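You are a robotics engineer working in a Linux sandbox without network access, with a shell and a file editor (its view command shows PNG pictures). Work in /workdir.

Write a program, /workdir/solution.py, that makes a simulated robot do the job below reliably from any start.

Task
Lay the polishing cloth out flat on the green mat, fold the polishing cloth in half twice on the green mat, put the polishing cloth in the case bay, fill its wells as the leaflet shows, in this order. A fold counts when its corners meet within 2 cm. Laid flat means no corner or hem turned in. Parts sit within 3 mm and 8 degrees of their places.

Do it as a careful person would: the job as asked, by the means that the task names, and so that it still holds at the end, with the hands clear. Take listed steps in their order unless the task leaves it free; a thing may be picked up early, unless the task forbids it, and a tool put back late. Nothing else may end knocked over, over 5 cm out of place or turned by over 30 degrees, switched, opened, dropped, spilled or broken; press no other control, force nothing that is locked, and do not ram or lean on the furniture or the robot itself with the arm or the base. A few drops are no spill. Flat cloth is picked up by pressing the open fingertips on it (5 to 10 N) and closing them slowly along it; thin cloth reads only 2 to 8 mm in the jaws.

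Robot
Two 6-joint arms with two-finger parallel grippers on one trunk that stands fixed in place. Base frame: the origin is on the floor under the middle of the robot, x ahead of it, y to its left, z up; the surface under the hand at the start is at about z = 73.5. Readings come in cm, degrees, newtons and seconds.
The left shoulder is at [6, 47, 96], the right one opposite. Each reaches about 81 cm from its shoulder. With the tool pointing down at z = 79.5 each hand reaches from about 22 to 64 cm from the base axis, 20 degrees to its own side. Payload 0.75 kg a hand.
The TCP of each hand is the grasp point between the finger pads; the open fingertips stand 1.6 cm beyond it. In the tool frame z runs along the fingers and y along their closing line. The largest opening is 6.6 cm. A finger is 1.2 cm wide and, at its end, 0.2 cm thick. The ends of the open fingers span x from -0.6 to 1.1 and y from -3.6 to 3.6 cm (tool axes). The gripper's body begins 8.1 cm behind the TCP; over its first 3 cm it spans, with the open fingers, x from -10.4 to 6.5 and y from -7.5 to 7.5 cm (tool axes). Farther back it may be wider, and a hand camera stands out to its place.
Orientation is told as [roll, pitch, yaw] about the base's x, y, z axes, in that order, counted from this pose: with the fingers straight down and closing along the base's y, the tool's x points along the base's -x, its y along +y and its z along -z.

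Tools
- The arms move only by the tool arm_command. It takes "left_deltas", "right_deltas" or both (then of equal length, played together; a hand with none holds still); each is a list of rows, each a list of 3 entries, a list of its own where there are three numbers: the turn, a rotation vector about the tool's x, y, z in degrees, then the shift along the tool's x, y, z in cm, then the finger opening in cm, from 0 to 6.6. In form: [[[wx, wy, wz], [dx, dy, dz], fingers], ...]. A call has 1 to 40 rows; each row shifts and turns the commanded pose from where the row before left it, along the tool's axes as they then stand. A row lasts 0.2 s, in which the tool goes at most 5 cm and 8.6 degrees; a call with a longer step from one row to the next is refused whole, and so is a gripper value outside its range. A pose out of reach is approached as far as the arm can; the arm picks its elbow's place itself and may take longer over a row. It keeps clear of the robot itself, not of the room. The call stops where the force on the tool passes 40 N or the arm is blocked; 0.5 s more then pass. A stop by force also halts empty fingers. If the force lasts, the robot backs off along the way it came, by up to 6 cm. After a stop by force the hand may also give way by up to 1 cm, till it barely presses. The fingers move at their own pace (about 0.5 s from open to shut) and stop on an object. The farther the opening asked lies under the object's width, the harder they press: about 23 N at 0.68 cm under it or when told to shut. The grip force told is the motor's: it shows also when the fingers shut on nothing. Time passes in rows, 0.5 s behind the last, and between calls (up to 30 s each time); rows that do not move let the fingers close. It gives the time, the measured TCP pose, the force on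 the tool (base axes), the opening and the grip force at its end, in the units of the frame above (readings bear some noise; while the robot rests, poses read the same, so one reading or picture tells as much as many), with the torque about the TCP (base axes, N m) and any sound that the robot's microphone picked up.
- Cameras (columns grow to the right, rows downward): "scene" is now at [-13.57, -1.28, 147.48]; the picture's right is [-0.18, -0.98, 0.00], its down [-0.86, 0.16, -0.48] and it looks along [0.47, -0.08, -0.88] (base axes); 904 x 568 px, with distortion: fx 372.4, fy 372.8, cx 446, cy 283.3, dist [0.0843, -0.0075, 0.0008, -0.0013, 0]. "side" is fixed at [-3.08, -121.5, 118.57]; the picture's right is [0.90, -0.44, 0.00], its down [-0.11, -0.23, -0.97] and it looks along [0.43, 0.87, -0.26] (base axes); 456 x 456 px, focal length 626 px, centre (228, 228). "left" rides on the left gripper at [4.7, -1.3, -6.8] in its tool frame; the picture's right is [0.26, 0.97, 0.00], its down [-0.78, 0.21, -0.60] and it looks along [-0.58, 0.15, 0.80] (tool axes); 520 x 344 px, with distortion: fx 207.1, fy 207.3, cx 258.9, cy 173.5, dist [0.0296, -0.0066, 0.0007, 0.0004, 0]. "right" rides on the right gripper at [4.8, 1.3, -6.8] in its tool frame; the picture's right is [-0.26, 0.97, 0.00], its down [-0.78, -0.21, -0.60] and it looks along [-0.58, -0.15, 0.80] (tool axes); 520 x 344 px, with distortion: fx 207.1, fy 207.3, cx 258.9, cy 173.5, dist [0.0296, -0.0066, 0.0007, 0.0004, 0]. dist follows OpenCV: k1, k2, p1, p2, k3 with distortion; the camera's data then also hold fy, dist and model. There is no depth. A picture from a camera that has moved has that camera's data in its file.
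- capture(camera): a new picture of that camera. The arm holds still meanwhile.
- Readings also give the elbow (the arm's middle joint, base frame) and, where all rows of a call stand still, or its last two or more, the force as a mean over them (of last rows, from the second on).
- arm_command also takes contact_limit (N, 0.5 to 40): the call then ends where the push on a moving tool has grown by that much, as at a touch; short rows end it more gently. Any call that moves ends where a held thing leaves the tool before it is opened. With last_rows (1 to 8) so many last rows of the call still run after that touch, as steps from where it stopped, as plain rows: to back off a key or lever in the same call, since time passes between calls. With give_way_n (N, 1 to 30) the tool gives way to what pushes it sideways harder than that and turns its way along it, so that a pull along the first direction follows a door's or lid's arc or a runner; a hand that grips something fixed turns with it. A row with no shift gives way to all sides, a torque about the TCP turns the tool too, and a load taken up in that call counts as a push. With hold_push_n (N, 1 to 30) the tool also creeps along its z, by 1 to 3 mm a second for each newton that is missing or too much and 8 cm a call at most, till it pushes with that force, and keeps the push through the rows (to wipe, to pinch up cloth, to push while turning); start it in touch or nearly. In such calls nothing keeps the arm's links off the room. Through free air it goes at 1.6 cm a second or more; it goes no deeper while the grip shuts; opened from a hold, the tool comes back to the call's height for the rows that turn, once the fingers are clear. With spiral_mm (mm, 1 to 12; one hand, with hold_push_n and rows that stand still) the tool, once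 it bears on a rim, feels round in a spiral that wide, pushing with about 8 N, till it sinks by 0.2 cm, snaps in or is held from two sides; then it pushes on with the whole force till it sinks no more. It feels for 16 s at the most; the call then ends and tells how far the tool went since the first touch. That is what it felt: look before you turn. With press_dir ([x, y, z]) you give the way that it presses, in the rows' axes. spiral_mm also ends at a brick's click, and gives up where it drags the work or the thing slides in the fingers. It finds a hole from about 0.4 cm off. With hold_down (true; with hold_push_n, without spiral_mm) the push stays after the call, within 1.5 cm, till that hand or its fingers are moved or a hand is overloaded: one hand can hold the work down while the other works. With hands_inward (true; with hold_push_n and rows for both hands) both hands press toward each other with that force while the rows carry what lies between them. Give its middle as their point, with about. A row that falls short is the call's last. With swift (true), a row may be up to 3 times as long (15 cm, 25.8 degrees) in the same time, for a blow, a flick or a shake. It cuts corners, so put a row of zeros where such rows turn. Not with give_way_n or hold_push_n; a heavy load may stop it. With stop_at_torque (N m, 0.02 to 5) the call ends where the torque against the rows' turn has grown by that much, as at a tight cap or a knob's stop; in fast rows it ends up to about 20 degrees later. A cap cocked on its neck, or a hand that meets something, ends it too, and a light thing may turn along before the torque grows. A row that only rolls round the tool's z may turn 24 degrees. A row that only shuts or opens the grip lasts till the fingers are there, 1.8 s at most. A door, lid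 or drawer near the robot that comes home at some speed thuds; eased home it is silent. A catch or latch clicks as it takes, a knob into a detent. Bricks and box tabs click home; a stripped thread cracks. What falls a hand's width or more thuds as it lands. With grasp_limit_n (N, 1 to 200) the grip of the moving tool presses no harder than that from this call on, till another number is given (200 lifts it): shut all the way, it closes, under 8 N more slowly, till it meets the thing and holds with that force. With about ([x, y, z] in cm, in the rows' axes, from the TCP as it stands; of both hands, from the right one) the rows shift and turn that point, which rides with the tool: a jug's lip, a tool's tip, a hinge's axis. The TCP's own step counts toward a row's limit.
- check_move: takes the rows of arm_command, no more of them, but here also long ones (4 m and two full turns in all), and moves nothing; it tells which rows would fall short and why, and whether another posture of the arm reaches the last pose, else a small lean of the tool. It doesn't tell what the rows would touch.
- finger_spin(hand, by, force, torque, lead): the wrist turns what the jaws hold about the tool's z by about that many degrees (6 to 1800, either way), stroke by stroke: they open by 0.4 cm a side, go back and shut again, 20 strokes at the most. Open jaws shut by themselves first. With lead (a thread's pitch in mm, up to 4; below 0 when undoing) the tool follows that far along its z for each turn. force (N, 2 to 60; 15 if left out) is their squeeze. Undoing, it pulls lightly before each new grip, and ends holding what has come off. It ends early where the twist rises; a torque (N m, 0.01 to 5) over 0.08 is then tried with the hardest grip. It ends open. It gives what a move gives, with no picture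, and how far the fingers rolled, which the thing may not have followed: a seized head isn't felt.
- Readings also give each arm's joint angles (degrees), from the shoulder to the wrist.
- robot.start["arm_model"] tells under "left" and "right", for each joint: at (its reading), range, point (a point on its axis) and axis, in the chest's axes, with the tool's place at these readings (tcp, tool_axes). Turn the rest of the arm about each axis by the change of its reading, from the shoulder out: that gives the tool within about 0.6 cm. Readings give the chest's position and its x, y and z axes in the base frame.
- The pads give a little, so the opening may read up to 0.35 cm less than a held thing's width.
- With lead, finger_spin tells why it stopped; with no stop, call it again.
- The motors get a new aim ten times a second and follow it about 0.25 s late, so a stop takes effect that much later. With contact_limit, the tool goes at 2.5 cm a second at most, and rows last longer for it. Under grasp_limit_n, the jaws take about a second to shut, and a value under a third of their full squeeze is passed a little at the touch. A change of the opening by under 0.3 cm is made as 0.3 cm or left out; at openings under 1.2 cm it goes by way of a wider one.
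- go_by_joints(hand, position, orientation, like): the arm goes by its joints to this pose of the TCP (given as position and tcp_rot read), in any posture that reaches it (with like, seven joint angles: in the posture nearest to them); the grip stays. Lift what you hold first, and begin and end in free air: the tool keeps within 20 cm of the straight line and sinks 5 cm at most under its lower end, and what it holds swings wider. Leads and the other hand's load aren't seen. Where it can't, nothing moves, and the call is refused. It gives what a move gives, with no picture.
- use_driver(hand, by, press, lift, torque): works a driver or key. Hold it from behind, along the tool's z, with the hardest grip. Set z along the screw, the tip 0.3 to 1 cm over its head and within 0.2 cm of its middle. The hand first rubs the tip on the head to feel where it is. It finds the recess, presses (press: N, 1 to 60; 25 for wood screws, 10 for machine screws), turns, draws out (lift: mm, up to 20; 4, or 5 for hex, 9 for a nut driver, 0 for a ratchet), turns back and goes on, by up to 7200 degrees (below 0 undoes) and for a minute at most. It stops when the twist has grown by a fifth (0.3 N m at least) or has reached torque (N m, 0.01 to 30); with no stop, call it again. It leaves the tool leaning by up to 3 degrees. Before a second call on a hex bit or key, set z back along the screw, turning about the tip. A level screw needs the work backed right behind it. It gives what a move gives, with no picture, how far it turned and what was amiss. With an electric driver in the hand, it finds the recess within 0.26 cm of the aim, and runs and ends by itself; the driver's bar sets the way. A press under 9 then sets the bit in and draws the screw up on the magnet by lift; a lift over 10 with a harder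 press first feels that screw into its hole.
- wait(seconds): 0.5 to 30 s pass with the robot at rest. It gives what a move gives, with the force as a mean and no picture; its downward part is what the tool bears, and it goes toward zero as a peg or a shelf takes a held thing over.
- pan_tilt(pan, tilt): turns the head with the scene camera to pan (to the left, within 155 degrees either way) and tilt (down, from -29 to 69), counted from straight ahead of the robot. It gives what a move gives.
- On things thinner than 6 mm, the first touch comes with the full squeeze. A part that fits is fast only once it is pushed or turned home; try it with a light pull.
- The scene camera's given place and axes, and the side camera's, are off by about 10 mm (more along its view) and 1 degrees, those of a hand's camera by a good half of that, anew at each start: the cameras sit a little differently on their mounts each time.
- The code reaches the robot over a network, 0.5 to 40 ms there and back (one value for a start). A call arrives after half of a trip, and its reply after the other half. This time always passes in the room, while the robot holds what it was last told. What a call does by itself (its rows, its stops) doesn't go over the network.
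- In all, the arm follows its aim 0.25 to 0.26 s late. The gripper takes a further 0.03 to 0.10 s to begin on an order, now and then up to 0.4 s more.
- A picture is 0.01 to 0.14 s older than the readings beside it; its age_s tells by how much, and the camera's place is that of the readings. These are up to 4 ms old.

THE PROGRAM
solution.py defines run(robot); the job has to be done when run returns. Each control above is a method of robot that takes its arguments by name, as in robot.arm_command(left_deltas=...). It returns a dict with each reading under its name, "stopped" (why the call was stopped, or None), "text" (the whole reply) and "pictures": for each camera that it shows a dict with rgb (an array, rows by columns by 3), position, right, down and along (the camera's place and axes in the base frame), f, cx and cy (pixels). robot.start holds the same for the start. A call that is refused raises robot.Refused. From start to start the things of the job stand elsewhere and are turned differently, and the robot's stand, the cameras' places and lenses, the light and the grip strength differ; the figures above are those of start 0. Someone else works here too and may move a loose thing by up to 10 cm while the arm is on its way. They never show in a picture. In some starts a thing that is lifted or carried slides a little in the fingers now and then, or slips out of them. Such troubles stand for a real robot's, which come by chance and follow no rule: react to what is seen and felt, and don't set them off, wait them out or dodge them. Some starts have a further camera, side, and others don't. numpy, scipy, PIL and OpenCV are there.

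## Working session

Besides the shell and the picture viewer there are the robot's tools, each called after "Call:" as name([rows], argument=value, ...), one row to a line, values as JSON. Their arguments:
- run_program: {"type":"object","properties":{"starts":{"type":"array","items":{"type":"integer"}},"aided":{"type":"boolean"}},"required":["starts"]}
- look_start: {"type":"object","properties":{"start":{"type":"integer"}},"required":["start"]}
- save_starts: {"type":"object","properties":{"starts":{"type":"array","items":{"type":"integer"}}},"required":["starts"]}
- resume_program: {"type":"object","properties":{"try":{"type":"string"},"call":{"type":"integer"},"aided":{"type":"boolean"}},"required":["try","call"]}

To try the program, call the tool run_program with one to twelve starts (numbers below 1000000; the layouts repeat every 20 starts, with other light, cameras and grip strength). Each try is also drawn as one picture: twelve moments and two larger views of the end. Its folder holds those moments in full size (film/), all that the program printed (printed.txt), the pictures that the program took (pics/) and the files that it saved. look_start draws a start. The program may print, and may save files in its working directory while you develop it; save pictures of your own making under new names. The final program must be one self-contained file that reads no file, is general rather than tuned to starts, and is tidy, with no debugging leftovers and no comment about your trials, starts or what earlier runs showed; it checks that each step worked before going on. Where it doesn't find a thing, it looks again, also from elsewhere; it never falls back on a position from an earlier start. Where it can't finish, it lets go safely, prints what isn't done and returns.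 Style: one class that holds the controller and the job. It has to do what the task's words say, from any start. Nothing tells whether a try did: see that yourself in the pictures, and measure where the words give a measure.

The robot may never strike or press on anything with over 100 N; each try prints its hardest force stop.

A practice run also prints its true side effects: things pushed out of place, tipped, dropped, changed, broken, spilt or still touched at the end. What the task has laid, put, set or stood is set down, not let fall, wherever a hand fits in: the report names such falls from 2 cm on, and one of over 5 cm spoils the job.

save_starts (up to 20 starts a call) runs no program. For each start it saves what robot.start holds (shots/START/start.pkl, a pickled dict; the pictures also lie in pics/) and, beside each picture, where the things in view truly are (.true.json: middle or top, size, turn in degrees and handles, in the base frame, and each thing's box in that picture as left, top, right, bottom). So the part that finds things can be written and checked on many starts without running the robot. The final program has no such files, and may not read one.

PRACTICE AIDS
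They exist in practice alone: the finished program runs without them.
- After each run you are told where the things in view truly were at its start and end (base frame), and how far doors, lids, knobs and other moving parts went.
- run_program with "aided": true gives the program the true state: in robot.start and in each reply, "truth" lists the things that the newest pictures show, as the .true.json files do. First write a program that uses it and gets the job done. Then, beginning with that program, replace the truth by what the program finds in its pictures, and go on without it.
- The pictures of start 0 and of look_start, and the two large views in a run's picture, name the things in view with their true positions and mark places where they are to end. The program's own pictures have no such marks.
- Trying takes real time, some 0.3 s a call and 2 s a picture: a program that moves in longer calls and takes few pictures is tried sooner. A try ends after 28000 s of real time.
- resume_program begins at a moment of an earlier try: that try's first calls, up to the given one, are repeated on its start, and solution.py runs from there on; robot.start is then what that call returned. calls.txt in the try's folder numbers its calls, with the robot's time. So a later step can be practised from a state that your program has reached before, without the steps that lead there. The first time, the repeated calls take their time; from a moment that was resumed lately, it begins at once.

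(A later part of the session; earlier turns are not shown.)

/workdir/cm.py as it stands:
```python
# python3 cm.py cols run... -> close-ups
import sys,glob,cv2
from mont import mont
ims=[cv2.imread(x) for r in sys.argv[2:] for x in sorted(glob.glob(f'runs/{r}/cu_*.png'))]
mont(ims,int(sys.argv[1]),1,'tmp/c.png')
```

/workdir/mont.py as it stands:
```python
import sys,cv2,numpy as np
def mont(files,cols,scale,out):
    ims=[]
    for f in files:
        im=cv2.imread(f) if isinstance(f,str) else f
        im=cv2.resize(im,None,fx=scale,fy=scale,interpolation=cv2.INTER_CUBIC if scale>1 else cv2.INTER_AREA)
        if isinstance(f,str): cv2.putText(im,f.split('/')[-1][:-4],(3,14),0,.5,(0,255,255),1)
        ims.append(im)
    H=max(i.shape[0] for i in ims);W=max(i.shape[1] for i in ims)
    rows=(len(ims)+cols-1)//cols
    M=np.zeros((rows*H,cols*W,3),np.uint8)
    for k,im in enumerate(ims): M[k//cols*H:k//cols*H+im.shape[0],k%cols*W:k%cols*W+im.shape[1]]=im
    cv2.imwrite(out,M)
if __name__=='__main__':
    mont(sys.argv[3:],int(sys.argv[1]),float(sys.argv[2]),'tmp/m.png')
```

Call:
resume_program(try="023_start0", call=154, aided=true)

```text
start 0: the program ran to its end; ended at 241 s after 31 calls; force stops 1, the hardest at 40 N; side effects: none; picture: runs/029_start0/film.png
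truly, at the start (base frame, cm): polishing cloth middle [51.6, 38.3, 74.9], its own corners [[55.9, 45.3, 72.0], [48.5, 39.7, 73.6], [42.5, 30.1, 73.6], [62.6, 35.6, 73.6]], 27% lying open; green mat top [51.0, 6.0, 73.7], turned -90.0 degrees; case bay top [56.5, -25.0, 73.9], turned -90.0 degrees; lens spray middle [32.7, -27.9, 77.9], turned 76.0 degrees; dust blower middle [41.3, -27.2, 77.9], turned -83.0 degrees; swab tube middle [33.1, -17.2, 77.3], turned -169.0 degrees; dusting brush middle [42.0, -33.4, 77.1], turned -109.0 degrees; grease pot middle [41.3, -20.6, 75.3], turned 159.0 degrees; colour filter middle [36.6, -38.0, 75.1], turned -121.0 degrees; colour filter middle [49.2, -49.6, 75.1], turned 172.0 degrees; optics care case middle [56.5, -30.0, 74.7], turned -90.0 degrees; narrow copper plate middle [37.0, -49.5, 74.9], turned -90.0 degrees; wide copper plate middle [37.0, -54.5, 74.9], turned -90.0 degrees; plate rest middle [37.0, -58.5, 74.1], turned 0.0 degrees; wide copper plate middle [37.0, -61.3, 74.9], turned -90.0 degrees; lower cell frame middle [47.0, -60.0, 74.1], turned -90.0 degrees
truly, at the end (base frame, cm): polishing cloth middle [51.5, 5.4, 74.7], its own corners [[56.9, 18.3, 74.3], [55.6, -7.3, 74.0], [56.2, -6.9, 74.3], [56.6, 18.3, 74.7]], 34% lying open; green mat top [51.0, 6.0, 73.7], turned -90.0 degrees; case bay top [56.5, -25.0, 73.9], turned -90.0 degrees; lens spray middle [32.7, -27.9, 77.9], turned 76.0 degrees; dust blower middle [41.3, -27.2, 77.9], turned -83.0 degrees; swab tube middle [33.1, -17.2, 77.3], turned -169.0 degrees; dusting brush middle [42.0, -33.4, 77.1], turned -109.0 degrees; grease pot middle [41.3, -20.6, 75.3], turned 159.0 degrees; colour filter middle [36.6, -38.0, 75.1], turned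 -121.0 degrees; colour filter middle [49.2, -49.6, 75.1], turned 172.0 degrees; narrow copper plate middle [37.0, -49.5, 74.9], turned -90.0 degrees; wide copper plate middle [37.0, -54.5, 74.9], turned -90.0 degrees; plate rest middle [37.0, -58.5, 74.1], turned 0.0 degrees; wide copper plate middle [37.0, -61.3, 74.9], turned -90.0 degrees; narrow copper plate middle [37.0, -66.7, 74.9], turned -90.0 degrees; lower cell frame middle [47.0, -60.0, 74.1], turned -90.0 degrees
```

```bash
cd /workdir; for r in 028 029; do grep -v area runs/${r}_start0/log.txt | tail -n +2| cut -c1-200; done; python3 cm.py 5 028_start0 029_start0
```

```text
[169] pinch t=227.8 | l at [ 1.5 12.5  1.1] lag [-0.  -0.4  0.9] yaw 50 lean 1 F [2.6, -2.6, -5.2] op 0.29 gf 23.0
[173] SNAP 12 up t=229.3 [[2.7, 13.8, 5.5], [4.6, -14.3, 0.2], [5.7, -13.6, 0.7], [2.6, 13.2, 6.4]] top 80.3 open 0.46
[179] SNAP 13 see t=237.6 [[2.3, 14.8, 0.9], [4.6, -14.3, 0.2], [5.7, -13.6, 0.6], [2.6, 14.8, 1.7]] top 77.1 open 0.46
refit left [ 0  0 11 22] [-0.12  0.61 -1.29] [2.34 2.69 0.36]
[166] pressed t=220.2 | l at [2.4 5.1 1. ] lag [-1.8 -0.9 -1.6] yaw -88 lean 17 F [-12.2, 7.7, 12.0] op 5.31 gf 0.1
[168] pushed t=222.0 | l at [1.3 5.4 1. ] lag [-3.1 -1.2 -1.3] yaw -87 lean 17 F [18.2, -8.0, 3.2] op 5.55 gf 1.6
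[170] pushed t=223.4 | l at [0.  5.6 1. ] lag [-3.3 -1.4 -1.3] yaw -87 lean 17 F [16.5, -7.0, 4.0] op 5.57 gf 1.8
[172] pushed t=224.8 | l at [-1.2  5.7  1. ] lag [-3.6 -1.5 -1.2] yaw -87 lean 17 F [18.1, -5.2, 5.0] op 5.57 gf 2.5
[175] closed t=228.3 | l at [-0.9  4.7  0.6] lag [-1.1 -0.5 -1.1] yaw -88 lean 17 F [-16.4, 12.2, 8.9] op 0.59 gf 3.8
[176] up t=230.2 | l at [-0.6  5.3  2.5] lag [-0.3 -0.6  1.2] yaw -88 lean 17 F [-2.0, 0.7, -6.2] op 0.35 gf 22.7
[179] SNAP 12 up t=231.8 [[3.8, 10.0, 5.7], [4.6, -13.3, 0.2], [5.1, -12.8, 0.6], [3.4, 10.8, 7.2]] top 83.4 open 0.37
  [180] STOP stopped in row 9 (left hand): the force on the tool passed its limit at 40 N (the readings are from after the stop); the commanded pose is now the measured one
[185] SNAP 13 see t=240.9 [[5.9, 12.3, 0.6], [4.6, -13.3, 0.3], [5.2, -12.9, 0.6], [5.6, 12.3, 1.0]] top 78.3 open 0.34
```

View /workdir/tmp/c.png

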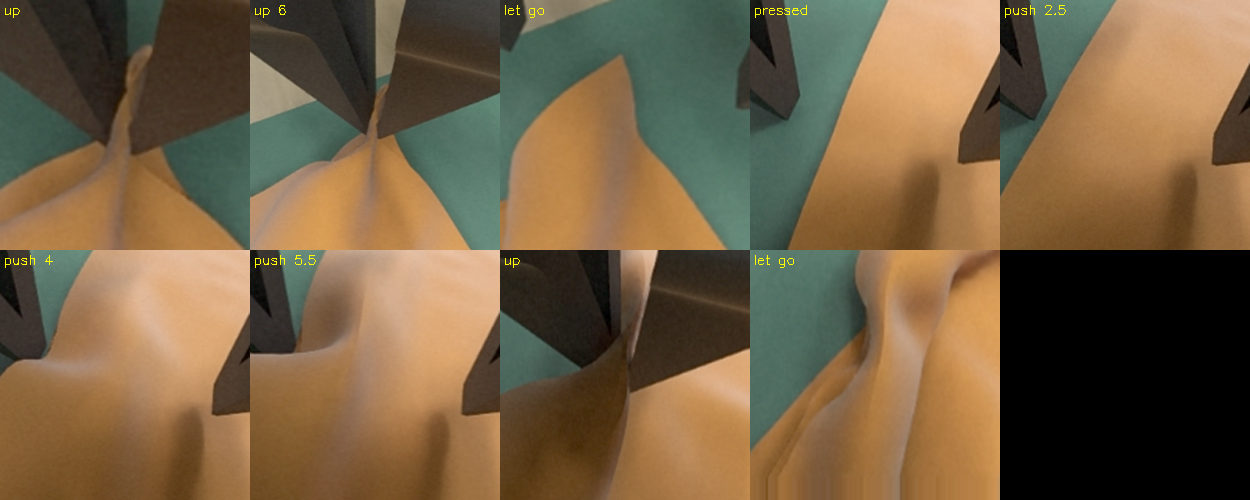

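```bash
cd /workdir; ls; wc -l src/*.py dev.py solution.py; cat src/00_head.py src/10_arms.py
```

```text
__pycache__
base.py
cm.py
dev.py
exp.py
fing.py
hm.py
ident.py
kin.py
mont.py
pics
runs
shots
solution.py
src
start0
tm.py
tmp
v.sh
vis.py
  101 src/00_head.py
  195 src/10_arms.py
  230 src/20_cams.py
  101 src/30_cloth_sight.py
  127 src/40_cloth_hand.py
  127 dev.py
   26 solution.py
  907 total
"""Lay out and fold a polishing cloth, put it in its case and fill the case's wells.

Lengths are in cm and angles in degrees, in the robot's base frame. A pose is
(point, axes) of the middle between the fingertips, where it truly is.
"""
import re

import cv2
import numpy as np
from scipy.optimize import least_squares
from scipy.spatial.transform import Rotation

HANDS = ("left", "right")
SIDE = {"left": 1, "right": -1}
UP = np.array([0.0, 0.0, 1.0])
TOOL_DOWN = np.diag([-1.0, 1.0, -1.0])
TIP = np.array([0.4, 0.0, 1.6])     # the fingertips, from the TCP in tool axes
UPPER_ARM, FOREARM, HAND = 30.6, 30.0, 20.0
OPEN = 6.6

TABLE_Z = 73.5
MAT_Z = 73.7
TRAVEL_Z = 88.0                     # fingertips at this height clear all that stands on the table
MAT = 37.0                          # side of the green mat
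CLOTH = 30.0                        # side of the cloth


def vec(*values):
    return np.array(values, float)


def norm(v):
    return np.linalg.norm(v, axis=-1)


def unit(v):
    return v / np.maximum(norm(v), 1e-9)[..., None]


def turn(rotvec):
    return Rotation.from_rotvec(rotvec, degrees=True).as_matrix()


def rotvec(matrix):
    return Rotation.from_matrix(matrix).as_rotvec(degrees=True)


def heading(v):
    return np.degrees(np.arctan2(v[1], v[0]))


def toward(angle):
    return vec(np.cos(np.radians(angle)), np.sin(np.radians(angle)), 0)


def wrap(angle, period=360.0):
    return (angle + period / 2) % period - period / 2


def at_height(point, z):
    return vec(point[0], point[1], z)


def yaw_of(axes):
    """The yaw of a tool once it is stood upright the shortest way."""
    upright = turn(unit(np.cross(axes[:, 2], -UP)) * lean_of(axes)) @ axes
    return heading(-upright[:, 0])


def lean_of(axes):
    return np.degrees(np.arccos(np.clip(-axes[2, 2], -1, 1)))


def tool_axes(yaw, lean=0.0):
    """Fingers down, leaning forward along yaw, closing level and across it."""
    return turn(UP * yaw) @ turn(vec(0, -lean, 0)) @ TOOL_DOWN


class Job:
    """The controller and the job."""

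    def __init__(self, robot):
        self.robot = robot
        self.reading = robot.start
        self.shoulder = {h: np.add(robot.start["arm_model"][h]["point"][1], robot.start["chest position"])
                         for h in HANDS}
        self.command = {h: self.read_tcp(h) for h in HANDS}
        self.opening = {h: OPEN for h in HANDS}
        self.arm_errors = {h: [] for h in HANDS}
        self.told_mount, self.mount = {}, {}
        for h in HANDS:
            camera = self.camera_of(robot.start["pictures"][h])
            point, axes = self.command[h]
            self.told_mount[h] = (axes.T @ (camera["at"] - point) - TIP, axes.T @ camera["axes"])
            self.mount[h] = self.told_mount[h]
        self.gains = {name: np.ones(3) for name in HANDS + ("scene",)}
        self.head_error = np.zeros(6)
        self.mat, self.mat_axes = None, np.eye(3)
        self.grip_turn = {h: 0 for h in HANDS}
        self.done = []

    # ------------------------------------------------------------------ arms

    def read_tcp(self, hand):
        angles = self.reading[hand + "_tcp_rot"]
        axes = Rotation.from_euler("xyz", angles, degrees=True).as_matrix() @ TOOL_DOWN
        return np.array(self.reading[hand + "_position"], float), axes

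    def arm_plane(self, hand, point, axes):
        """The turn into the arm's upright plane, and a key for how near two postures are."""
        wrist = point - HAND * axes[:, 2]
        return turn(UP * heading(wrist - self.shoulder[hand])), np.r_[point, wrist]

    def arm_error(self, hand, point, axes):
        """Shift and turn from a read pose to the true one, smoothed over all sightings."""
        if not self.arm_errors[hand]:
            return np.zeros(3), np.eye(3)
        plane, key = self.arm_plane(hand, point, axes)
        keys, errors = (np.array(column) for column in zip(*self.arm_errors[hand][-40:]))

        def likeness(a):
            return 4 + np.exp(-(norm(a - keys) / 45) ** 2)

        error = likeness(key) @ np.linalg.solve(likeness(keys[:, None]) + 0.15 * np.eye(len(keys)), errors)
        return plane @ error[:3], turn(plane @ error[3:])

    def note_arm_error(self, hand, read, true):
        plane, key = self.arm_plane(hand, *read)
        error = np.r_[plane.T @ (true[0] - read[0]), plane.T @ rotvec(true[1] @ read[1].T)]
        self.arm_errors[hand].append((key, error))

    def true_pose(self, hand, point, axes):
        shift, rotation = self.arm_error(hand, point, axes)
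        return point + shift, rotation @ axes

    def tcp_for(self, hand, point, axes):
        shift, rotation = self.arm_error(hand, point, axes)
        axes = rotation.T @ axes
        return point - shift - axes @ TIP, axes

    def pose(self, hand):
        """Where the fingertips are."""
        point, axes = self.read_tcp(hand)
        return self.true_pose(hand, point + axes @ TIP, axes)

    def aim(self, hand):
        """Where the fingertips are told to be."""
        point, axes = self.command[hand]
        return self.true_pose(hand, point + axes @ TIP, axes)

    def reaches(self, hand, point, axes, margin=2.4):
        tcp, axes = self.tcp_for(hand, point, axes)
        wrist = tcp - HAND * axes[:, 2] - self.shoulder[hand]
        span, out = norm(wrist), norm(wrist[:2])
        if not 16 < span < UPPER_ARM + FOREARM - margin:
            return False
        rise = np.arctan2(out, wrist[2]) - np.arccos((UPPER_ARM ** 2 + span ** 2 - FOREARM ** 2)
                                                     / (2 * UPPER_ARM * span))
        elbow = UPPER_ARM * (toward(heading(wrist)) * np.sin(rise) + UP * np.cos(rise))
        forearm = unit(wrist - elbow)
        bent_down = np.cross(forearm, axes[:, 2]) @ toward(heading(wrist) + 90)
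        return np.degrees(rise) < 81.3 - margin and bent_down > 0.3 and forearm @ axes[:, 2] > -0.5

    def bearing(self, hand, point):
        return heading(point - self.shoulder[hand])

    def leaning(self, hand, point, yaw=None, wish=0):
        """Tool axes with this yaw that lean away from the shoulder as near to the wish as the reach allows."""
        out = self.bearing(hand, point)
        for lean in np.r_[np.arange(wish, 85, 2), np.arange(wish - 2, -1, -2)]:
            axes = turn(toward(out - 90) * lean) @ tool_axes(out if yaw is None else yaw)
            if self.reaches(hand, point, axes):
                return axes
        return None

    def route(self, ways, step=4.0):
        """Rows of TCP poses through the waypoints; each is {hand: (point, axes, opening)}."""
        now = {h: self.command[h] + (self.opening[h],) for way in ways for h in way}
        rows = {h: [] for h in now}
        for way in ways:
            goal = dict(now)
            for h, (point, axes, opening) in way.items():
                pose = now[h][:2] if point is None else self.tcp_for(h, point, axes)
                goal[h] = pose + (now[h][2] if opening is None else opening,)
            turns = {h: rotvec(now[h][1].T @ goal[h][1]) for h in now}
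            count = max(max(norm(goal[h][0] - now[h][0]) / step, norm(turns[h]) / 8.3) for h in now)
            count = max(1, int(np.ceil(count)))
            for h in now:
                rows[h] += [(now[h][0] + (goal[h][0] - now[h][0]) * f, now[h][1] @ turn(turns[h] * f), goal[h][2])
                            for f in np.arange(1, count + 1) / count]
            now = goal
        return rows

    def play(self, rows, **options):
        """Send the rows; False if the robot stopped on the way."""
        for first in range(0, len(next(iter(rows.values()))), 40):
            passed, deltas = {}, {}
            for h in rows:
                passed[h] = [self.command[h] + (self.opening[h],)] + rows[h][first:first + 40]
                deltas[h + "_deltas"] = [[rotvec(a[1].T @ b[1]).tolist(), (a[1].T @ (b[0] - a[0])).tolist(),
                                          float(b[2])] for a, b in zip(passed[h], passed[h][1:])]
            self.reading = self.robot.arm_command(**deltas, **options)
            short = [line for line in self.reading["text"].splitlines() if "short by" in line]
            stop = self.reading["stopped"] or "".join(short)
            for h in rows:
                point, axes, self.opening[h] = passed[h][-1]
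                self.command[h] = (point, axes)
                if stop:
                    self.resume_after_stop(h, passed[h], stop)
            if stop:
                return False
        return True

    def resume_after_stop(self, hand, passed, stop):
        """After a stop the command lies on the rows' line, as far as the tool got."""
        found = re.search(r"row (\d+)", stop)
        row = min(int(found.group(1)), len(passed) - 1) if found else len(passed) - 1
        self.opening[hand] = passed[row][2]
        point, axes = self.read_tcp(hand)
        if "now the measured one" in stop and (hand in stop or "hand)" not in stop):
            self.command[hand] = (point, axes)
            return
        best = np.inf
        for a, b in zip(passed[:row], passed[1:row + 1]):
            for f in np.linspace(0, 1, 11):
                pose = (a[0] + (b[0] - a[0]) * f, a[1] @ turn(rotvec(a[1].T @ b[1]) * f))
                miss = norm(pose[0] - point) + 0.05 * norm(rotvec(pose[1].T @ axes))
                if miss < best:
                    best, self.command[hand] = miss, pose
        if best > 2.5 or hand + " hand out of reach" in stop:
            self.command[hand] = (point, axes)

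    def move(self, hand, point, axes=None, opening=None, step=4.0, rest=0, **options):
        axes = self.aim(hand)[1] if axes is None else axes
        ways = [{hand: (point, axes, opening)}] + [{hand: (None, None, None)}] * rest
        return self.play(self.route(ways, step), **options)

    def steer(self, goals, **options):
        """One step to {hand: (point, axes)} that also makes up for how far the hand trails."""
        way = {}
        for h, (point, axes) in goals.items():
            (at, turned), (aim, aimed) = self.pose(h), self.aim(h)
            lag, twist = aim - at, rotvec(aimed @ turned.T)
            way[h] = (point + lag / max(1, norm(lag) / 2.5), turn(twist / max(1, norm(twist) / 7)) @ axes, None)
        return self.play(self.route([way], 1.5), **options)

    def station(self, hand, point=None, axes=None):
        """A pose, by default the present aim, as (point, yaw, least lean) with the yaw as the wrist counts it."""
        if point is None:
            point, axes = self.aim(hand)
        out = self.bearing(hand, point)
        return point, out + wrap(yaw_of(axes) - out), lean_of(axes)

    def ways_along(self, stations, step=4.6):
        """Waypoints through a list of {hand: station} that lean as the reach needs; None if out of reach."""
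        ways = []
        for start, end in zip(stations, stations[1:]):
            count = int(max(max(norm(end[h][0] - start[h][0]) / step, abs(end[h][1] - start[h][1]) / 24) for h in end)) + 1
            for f in np.arange(1, count + 1) / count:
                ways.append({})
                for h in end:
                    point, yaw, least = (u + (v - u) * f for u, v in zip(start[h], end[h]))
                    ways[-1][h] = (point, self.leaning(h, point, yaw, least), None)
                    if ways[-1][h][1] is None:
                        return None
        return ways

    def carry(self, stations, step=2.5, **options):
        """Take the hands together from where they are through a list of {hand: station}."""
        ways = self.ways_along([{h: self.station(h) for h in stations[0]}] + stations, step)
        return ways is not None and self.play(self.route(ways, 4.95), **options)

    def approach(self, poses, opening):
        """Go over everything on the table to {hand: (point, axes)}."""
        start = {h: self.station(h) for h in poses}
        end = {h: self.station(h, *poses[h]) for h in poses}
        stations = [start]
        if any(norm((end[h][0] - start[h][0])[:2]) > 6 or abs(end[h][1] - start[h][1]) > 30 for h in poses):
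            stations += [{h: (at_height(p, max(p[2], TRAVEL_Z)), yaw, lean) for h, (p, yaw, lean) in place.items()}
                         for place in (start, end)]
        ways = (self.ways_along(stations) or []) + [{h: poses[h] + (None,) for h in poses}]
        ways = [{h: way[h][:2] + (opening,) for h in way} for way in ways]
        return self.play(self.route(ways + [{h: (None, None, None) for h in poses}], 4.8))

    def grip(self, openings, **options):
        """Work the fingers through {hand: openings} with the arms still."""
        count = max(len(o) for o in openings.values())
        return self.play({h: [self.command[h] + (o[min(i, len(o) - 1)],) for i in range(count)]
                          for h, o in openings.items()}, **options)

    def parking(self, hand):
        return self.shoulder[hand] + vec(18, 0, 8), tool_axes(-10 * SIDE[hand])

    def park(self, *hands):
        """Raise the hands, then draw them back beside the shoulders."""
        self.approach({h: self.parking(h) for h in hands or HANDS}, OPEN)
```

```bash
cd /workdir; cat src/20_cams.py src/30_cloth_sight.py
```

```text
    # --------------------------------------------------------------- cameras

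    @staticmethod
    def camera_of(picture):
        u, _, v = np.linalg.svd(np.array([picture["right"], picture["down"], picture["along"]], float).T)
        lens = np.array([[picture["f"], 0, picture["cx"]], [0, picture.get("fy", picture["f"]), picture["cy"]],
                         [0, 0, 1.0]])
        return {"at": np.array(picture["position"], float), "axes": u @ v, "lens": lens,
                "dist": np.array(picture.get("dist", np.zeros(5)), float),
                "rgb": np.asarray(picture["rgb"], np.float32)}

    @staticmethod
    def moved(camera, change):
        return dict(camera, at=camera["at"] + change[:3], axes=turn(change[3:6]) @ camera["axes"])

    @staticmethod
    def project(camera, points):
        local = (points - camera["at"]) @ camera["axes"]
        depth = np.maximum(local[..., 2], 1e-3)
        x, y = local[..., 0] / depth, local[..., 1] / depth
        k1, k2, p1, p2 = camera["dist"][:4]
        r2 = np.minimum(x * x + y * y, 4)
        scale = 1 + k1 * r2 + k2 * r2 * r2
        plane = np.stack([x * scale + 2 * p1 * x * y + p2 * (r2 + 2 * x * x),
                          y * scale + 2 * p2 * x * y + p1 * (r2 + 2 * y * y)], -1)
        return plane * np.diag(camera["lens"])[:2] + camera["lens"][:2, 2]

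    @staticmethod
    def on_plane(camera, pixels, z):
        flat = cv2.undistortPoints(np.array(pixels, float).reshape(-1, 1, 2), camera["lens"], camera["dist"])
        rays = np.c_[flat[:, 0], np.ones(len(flat))] @ camera["axes"].T
        return camera["at"] + rays * ((z - camera["at"][2]) / rays[:, 2])[:, None]

    @staticmethod
    def sample(image, pixels):
        pixels = np.clip(pixels, -9, 9999).astype(np.float32)
        return cv2.remap(image, pixels[..., 0], pixels[..., 1], cv2.INTER_LINEAR, borderValue=0)

    @staticmethod
    def chroma(rgb):
        """Log ratios of red and of blue to green."""
        log = np.log(rgb + 4)
        return log[..., 0] - log[..., 1], log[..., 2] - log[..., 1]

    def look(self, name):
        """A new picture with the best known pose of its camera."""
        camera = self.camera_of(self.robot.capture(camera=name)["pictures"][name])
        camera["rgb"] *= self.gains[name].astype(np.float32)
        camera["name"] = name
        if name == "scene":
            return self.moved(camera, self.head_error)
        offset, axes = self.told_mount[name]
        tool = camera["axes"] @ axes.T
        camera["read"] = (camera["at"] - tool @ offset, tool)
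        return self.mounted(camera, self.true_pose(name, *camera["read"]))

    def mounted(self, camera, pose):
        offset, axes = self.mount[camera["name"]]
        return dict(camera, at=pose[0] + pose[1] @ offset, axes=pose[1] @ axes)

    def pose_behind(self, camera):
        """The pose of the hand that carries this camera."""
        offset, axes = self.mount[camera["name"]]
        tool = camera["axes"] @ axes.T
        return camera["at"] - tool @ offset, tool

    def edge_hits(self, camera, points, outward, width, strength):
        """Search across model edges, width pixels to each side.

        strength(inside, outside) rates the colours on both sides of a place.
        Gives the best pixels, the edges' normals in the picture and the ratings.
        """
        pixels = self.project(camera, points)
        normals = unit(self.project(camera, points + outward * 1e-2) - pixels)
        steps = np.arange(-width - 2, width + 2.01, 0.25)
        lines = pixels[:, None] + normals[:, None] * steps[None, :, None]
        colours = self.sample(cv2.GaussianBlur(camera["rgb"], (0, 0), 0.7), lines)
        rating = strength(colours[:, :-16], colours[:, 16:]) * (colours.sum(-1).min(1) > 0)[:, None]
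        peak = rating * np.abs(colours[:, 11:-5] - colours[:, 5:-11]).sum(-1)
        rows, best = np.arange(len(points)), peak.argmax(1)
        return lines[rows, best + 8], normals, rating[rows, best]

    def fit_camera(self, camera, edges, widths, spread):
        """Correct a camera's pose on known edges: a list of (points, along, outward, strength).

        Gives the change, and for each point whether it was seen in its place.
        """
        points, along = (np.concatenate([edge[i] for edge in edges]) for i in (0, 1))
        change, seen = np.zeros(6), np.zeros(len(points), bool)
        for width in widths:
            guess = self.moved(camera, change)
            found = [self.edge_hits(guess, p, out, width, strength) for p, _, out, strength in edges]
            hits, _, rating = (np.concatenate(column) for column in zip(*found))
            good = rating > 0
            if good.sum() < 12:
                return change, np.zeros(len(points), bool)
            tangent = unit(self.project(guess, points + along * 1e-2) - self.project(guess, points))
            across = tangent[:, ::-1] * vec(1, -1)

            def misses(x):
                return ((self.project(self.moved(camera, x), points) - hits) * across).sum(1)

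            for scale in (width / 3, width / 8):
                change = least_squares(lambda x: np.r_[misses(x)[good] / max(scale, 0.5), x / spread / 2], change,
                                       loss="cauchy", max_nfev=12).x
            seen = good & (np.abs(misses(change)) < 1.2)
        return change, seen

    # ----------------------------------------------------------- calibration

    @staticmethod
    def finger_edges(opening):
        """Points on the fingertips' outline as the hand's camera sees it, with tangents and normals."""
        points, along, outward = [], [], []
        for side in (1, -1):
            front, back = vec(0.486, opening / 2, 0), vec(-0.486, opening / 2 - 0.01, -0.02)
            rim = front + vec(0, 0.19, 0)
            for a, b, out in ((front, back, vec(0, -1, 0)), (rim, rim + vec(0.62, 1.27, -3), vec(1, 0, 0.2)),
                              (back, back + vec(-1.09, 0.31, -3), vec(-0.3, -1, 0))):
                mirror = vec(1, side, 1)
                points += [(a + (b - a) * f) * mirror for f in np.linspace(0.15, 0.85, 8)]
                along += [(b - a) * mirror] * 8
                outward += [out * mirror] * 8
        return np.array(points), np.array(along), np.array(outward)

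    def calibrate_mount(self, camera):
        """Find where a hand's camera sits from its view of the open fingers."""
        hand = camera["name"]
        view = dict(camera, at=self.told_mount[hand][0], axes=self.told_mount[hand][1])
        points, along, outward = self.finger_edges(self.reading[hand + "_opening"])
        normals = unit(self.project(view, points + outward * 1e-2) - self.project(view, points))
        light = cv2.GaussianBlur(np.log(view["rgb"][..., 1] + 25), (0, 0), 2)
        axis = np.arange(-2.2, 2.21, 0.17)
        shifts = np.stack(np.meshgrid(axis, axis, axis), -1).reshape(-1, 3)
        pixels = self.project(view, points[None] - shifts[:, None])
        contrast = self.sample(light, pixels + 3 * normals) - self.sample(light, pixels - 3 * normals)
        view["at"] = view["at"] + shifts[np.clip(contrast, 0, 0.6).mean(1).argmax()]

        def brighter(inside, outside):
            return 1.0 * (outside[..., 1] > 1.25 * inside[..., 1] + 4)

        change, seen = self.fit_camera(view, [(points, along, outward, brighter)], (6, 3, 2),
                                       vec(1, 1, 1, 0.2, 0.2, 0.2))
        if seen.mean() < 0.7:
            return False
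        view = self.moved(view, change)
        self.mount[hand] = (view["at"], view["axes"])
        return True

    def on_mat(self, x, y, z=MAT_Z):
        return at_height(self.mat + self.mat_axes @ vec(x, y, 0), z)

    def mat_edges(self):
        def green_to_wood(inside, outside):
            red, blue = self.chroma(outside)
            return 1.0 * ((self.chroma(inside)[0] < -0.22) & (inside[..., 1] > 35) & (red > -0.14) & (red < 0.26)
                          & (blue < -0.06) & (outside[..., 0] > 1.35 * inside[..., 0]))

        edges = []
        for angle in (0, 90, 180, 270):
            out, along = self.mat_axes @ toward(angle), self.mat_axes @ toward(angle + 90)
            points = self.mat + out * MAT / 2 + along * np.linspace(-17.5, 17.5, 30)[:, None]
            edges.append((points, np.tile(along, (30, 1)), np.tile(out, (30, 1)), green_to_wood))
        return edges

    def fit_to_mat(self, camera, widths, spread):
        """The change that puts the camera right by the mat's edges, or None if too few show."""
        change, seen = self.fit_camera(camera, self.mat_edges(), widths, spread)
        sides = np.sort(seen.reshape(4, -1).sum(1))
        return change if sides[1] >= 7 and sides.sum() >= 45 else None

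    def balance_colours(self, camera):
        """Set a camera's gains so that the mat has its known colour."""
        grid = np.array([[self.on_mat(x, y) for x in range(-16, 17, 2)] for y in range(-16, 17, 2)])
        colours = self.sample(camera["rgb"], self.project(camera, grid)).reshape(-1, 3)
        colours = colours[(self.chroma(colours)[0] < -0.25) & (colours[:, 1] > 55)]
        if len(colours) > 30:
            gains = vec(71, 114, 94) / np.median(colours, 0)
            self.gains[camera["name"]] = self.gains[camera["name"]] * gains / gains[1]

    def find_mat(self, camera):
        red, _ = self.chroma(cv2.GaussianBlur(camera["rgb"], (0, 0), 1.2))
        green = (red < -0.27) & (camera["rgb"][..., 1] > camera["rgb"][..., 2]) & (camera["rgb"][..., 1] > 45)
        green = cv2.morphologyEx(green.astype(np.uint8), cv2.MORPH_OPEN, np.ones((3, 3), np.uint8))
        outlines = cv2.findContours(green, cv2.RETR_EXTERNAL, cv2.CHAIN_APPROX_NONE)[0]
        for outline in sorted(outlines, key=cv2.contourArea, reverse=True)[:3]:
            points = self.on_plane(camera, outline[:, 0], MAT_Z)[:, :2].astype(np.float32)
            centre, size, angle = cv2.minAreaRect(points)
            if max(abs(s - MAT) for s in size) < 4:
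                self.mat, self.mat_axes = at_height(centre, MAT_Z), turn(UP * wrap(angle, 90))
                return True
        return False

    def calibrate_head(self):
        """Find the mat and set the scene camera right by it."""
        for pan, tilt in ((0, 48), (15, 44), (-15, 52)):
            self.reading = self.robot.pan_tilt(pan=pan, tilt=tilt)
            camera = self.look("scene")
            if self.find_mat(camera):
                change = self.fit_to_mat(camera, (6, 3, 2), vec(1, 1, 1, 0.7, 0.7, 1.5))
                if change is not None:
                    self.head_error = change
                    self.balance_colours(self.moved(camera, change))
                    return True
        return False

    def calibrate_arm(self, hand):
        """Look at the mat from two places to learn the camera's mount and the arm's error."""
        side = SIDE[hand]
        mounted = False
        for x, y, z, yaw in ((-12, 9, 25, -30), (3, 15, 25, -90), (-13, 12, 20, -60), (-8, 14, 30, -45)):
            point = self.on_mat(x, y * side, TABLE_Z + z)
            axes = self.leaning(hand, point, yaw * side)
            if axes is None:
                continue
            self.move(hand, point, axes, OPEN, 4.8, rest=2)
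            camera = self.look(hand)
            mounted = mounted or self.calibrate_mount(camera)
            camera = self.mounted(camera, self.true_pose(hand, *camera["read"]))
            change = self.fit_to_mat(camera, (26, 12, 5, 2), vec(1, 1, 0.7, 3, 3, 3)) if mounted else None
            if change is not None:
                camera = self.moved(camera, change)
                self.note_arm_error(hand, camera["read"], self.pose_behind(camera))
                if len(self.arm_errors[hand]) == 1:
                    self.balance_colours(camera)
                else:
                    break
        self.park(hand)
        return bool(self.arm_errors[hand])


    # ------------------------------------------------------ seeing the cloth

    def behind_fingers(self, camera):
        """The pixels of a hand's picture that its fingers cover."""
        point, axes = self.pose_behind(camera)
        gap = self.reading[camera["name"] + "_opening"] / 2
        shape = np.array([[x, gap + y, z] for xs, ys, z in (((-0.6, 0.6), (-0.1, 0.3), 0.1), ((-2.4, 1.7), (0, 2.4), -5))
                          for x in xs for y in ys])
        covered = np.zeros(camera["rgb"].shape[:2], np.uint8)
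        for side in (1, -1):
            pixels = self.project(camera, point + (shape * vec(1, side, 1)) @ axes.T)
            cv2.fillConvexPoly(covered, cv2.convexHull(np.clip(pixels, -999, 1999).astype(np.int32)), 1)
        return covered

    def cloth_outline(self, camera, centre=None, z=MAT_Z + 0.1):
        """The cloth's outline from above, anticlockwise in steps of 0.2, and which of it is in plain view.

        With a centre, only the part near it. None if no cloth shows.
        """
        if centre is None:
            cell, (x, y) = 0.125, np.meshgrid(np.arange(-30, 32, 0.125), np.arange(-24, 52, 0.125))
        else:
            middle = (centre - self.mat) @ self.mat_axes
            cell, (x, y) = 0.06, np.meshgrid(*(middle[i] + np.arange(-11, 11, 0.06) for i in (0, 1)))
        ground = np.stack([x, y, np.full_like(x, z - MAT_Z)], -1) @ self.mat_axes.T + self.mat
        pixels = self.project(camera, ground)
        rgb = cv2.GaussianBlur(self.sample(camera["rgb"], pixels), (0, 0), 1)
        plain = 1 - (self.behind_fingers(camera) if camera["name"] in HANDS else 0 * camera["rgb"][..., 0])
        plain = (self.sample(plain.astype(np.float32), pixels) > 0.99).astype(np.uint8)
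        red, blue = self.chroma(rgb)
        over_mat = np.maximum(abs(x), abs(y)) < MAT / 2 - 0.6
        mask = np.where(over_mat, (red > 0.06) & (rgb[..., 0] > 35), (red > 0.29) & (red - blue > 0.62)) & plain
        mask = cv2.morphologyEx(mask, cv2.MORPH_CLOSE, np.ones((5, 5), np.uint8))
        outlines = cv2.findContours(mask, cv2.RETR_EXTERNAL, cv2.CHAIN_APPROX_NONE)[0]
        outline = max(outlines, key=cv2.contourArea, default=None)
        if outline is None or cv2.contourArea(outline) * cell ** 2 < (60 if centre is None else 6):
            return None
        if cv2.contourArea(outline, oriented=True) < 0:
            outline = outline[::-1]
        cells = outline[:, 0, 1], outline[:, 0, 0]
        plain = cv2.erode(plain, np.ones((7, 7), np.uint8), borderValue=0)[cells]
        points = sum(np.roll(ground[cells], shift, 0) for shift in (-2, -1, 0, 1, 2)) / 5
        length = np.r_[0, np.cumsum(norm(np.roll(points, -1, 0) - points))]
        stations = np.arange(0, length[-1], 0.2)
        points = np.stack([np.interp(stations, length[:-1], points[:, i]) for i in range(3)], -1)
        return points, np.interp(stations, length[:-1], plain) > 0.9

    @staticmethod
    def corners_of(outline):
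        """The outline's corners: tip, inward heading, angle, blunt (tip to outline) and both straight runs."""
        points, plain = outline
        ahead, behind = (unit(np.roll(points, shift, 0) - points) for shift in (-12, 12))
        sharp = np.where(np.cross(ahead, behind)[:, 2] > 0, (ahead * behind).sum(1), -1)
        peaks = sharp >= np.max([np.roll(sharp, shift) for shift in range(-10, 11)], 0)
        corners = []
        for i in np.flatnonzero(peaks & (sharp > -0.75) & plain):
            lines = []
            for way in (1, -1):
                run = (i + way * np.arange(4, 160)) % len(points)
                near = points[run[:15]][plain[run[:15]]]
                if len(near) < 7:
                    break
                along = np.linalg.svd(near - near.mean(0))[2][0]
                along = along * np.sign(along @ (near[-1] - near[0]))
                off = np.abs(np.cross(along, points[run] - near.mean(0))[:, 2])
                bent = np.flatnonzero(off > 0.25 + 0.016 * np.arange(len(run)))
                lines.append((near.mean(0), along, 0.2 * (4 + (bent[0] if len(bent) else len(run)))))
            if len(lines) < 2 or abs(np.cross(lines[0][1], lines[1][1])[2]) < 0.3:
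                continue
            (a, u, run_ahead), (b, v, run_behind) = lines
            tip = a + u * np.cross(b - a, v)[2] / np.cross(u, v)[2]
            blunt = norm(points - tip).min()
            corners.append({"tip": tip if blunt < 0.8 else points[i], "yaw": heading(u + v), "blunt": blunt,
                            "angle": np.degrees(np.arccos(u @ v)), "runs": (run_ahead, run_behind)})
        return corners

    @staticmethod
    def corner_doubt(corner):
        """How unlike a true corner of the cloth this is; under 1 it is a good one."""
        return (abs(corner["angle"] - 88) / 25 + max(0, corner["blunt"] - 0.3) / 0.4
                + max(0, 6 - min(corner["runs"])) / 4 + max(0, 12 - max(corner["runs"])) / 20)

    def see_cloth(self):
        """The outline's points, its corners from the best on, and its area; None if no cloth shows."""
        self.park()
        outline = self.cloth_outline(self.look("scene"))
        if outline is None:
            return None
        corners = sorted(self.corners_of(outline), key=self.corner_doubt)
        return outline[0], corners, cv2.contourArea(outline[0][:, :2].astype(np.float32))

    def corner_from_hand(self, hand, corner):
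        """The same corner as the hand's camera shows it, or None."""
        outline = self.cloth_outline(self.look(hand), corner["tip"])

        def unlike(other):
            return norm(other["tip"] - corner["tip"]) / 3 + abs(wrap(other["yaw"] - corner["yaw"])) / 60

        best = min(self.corners_of(outline) if outline else [], key=unlike, default=None)
        return best if best and unlike(best) < 1.3 else None
```

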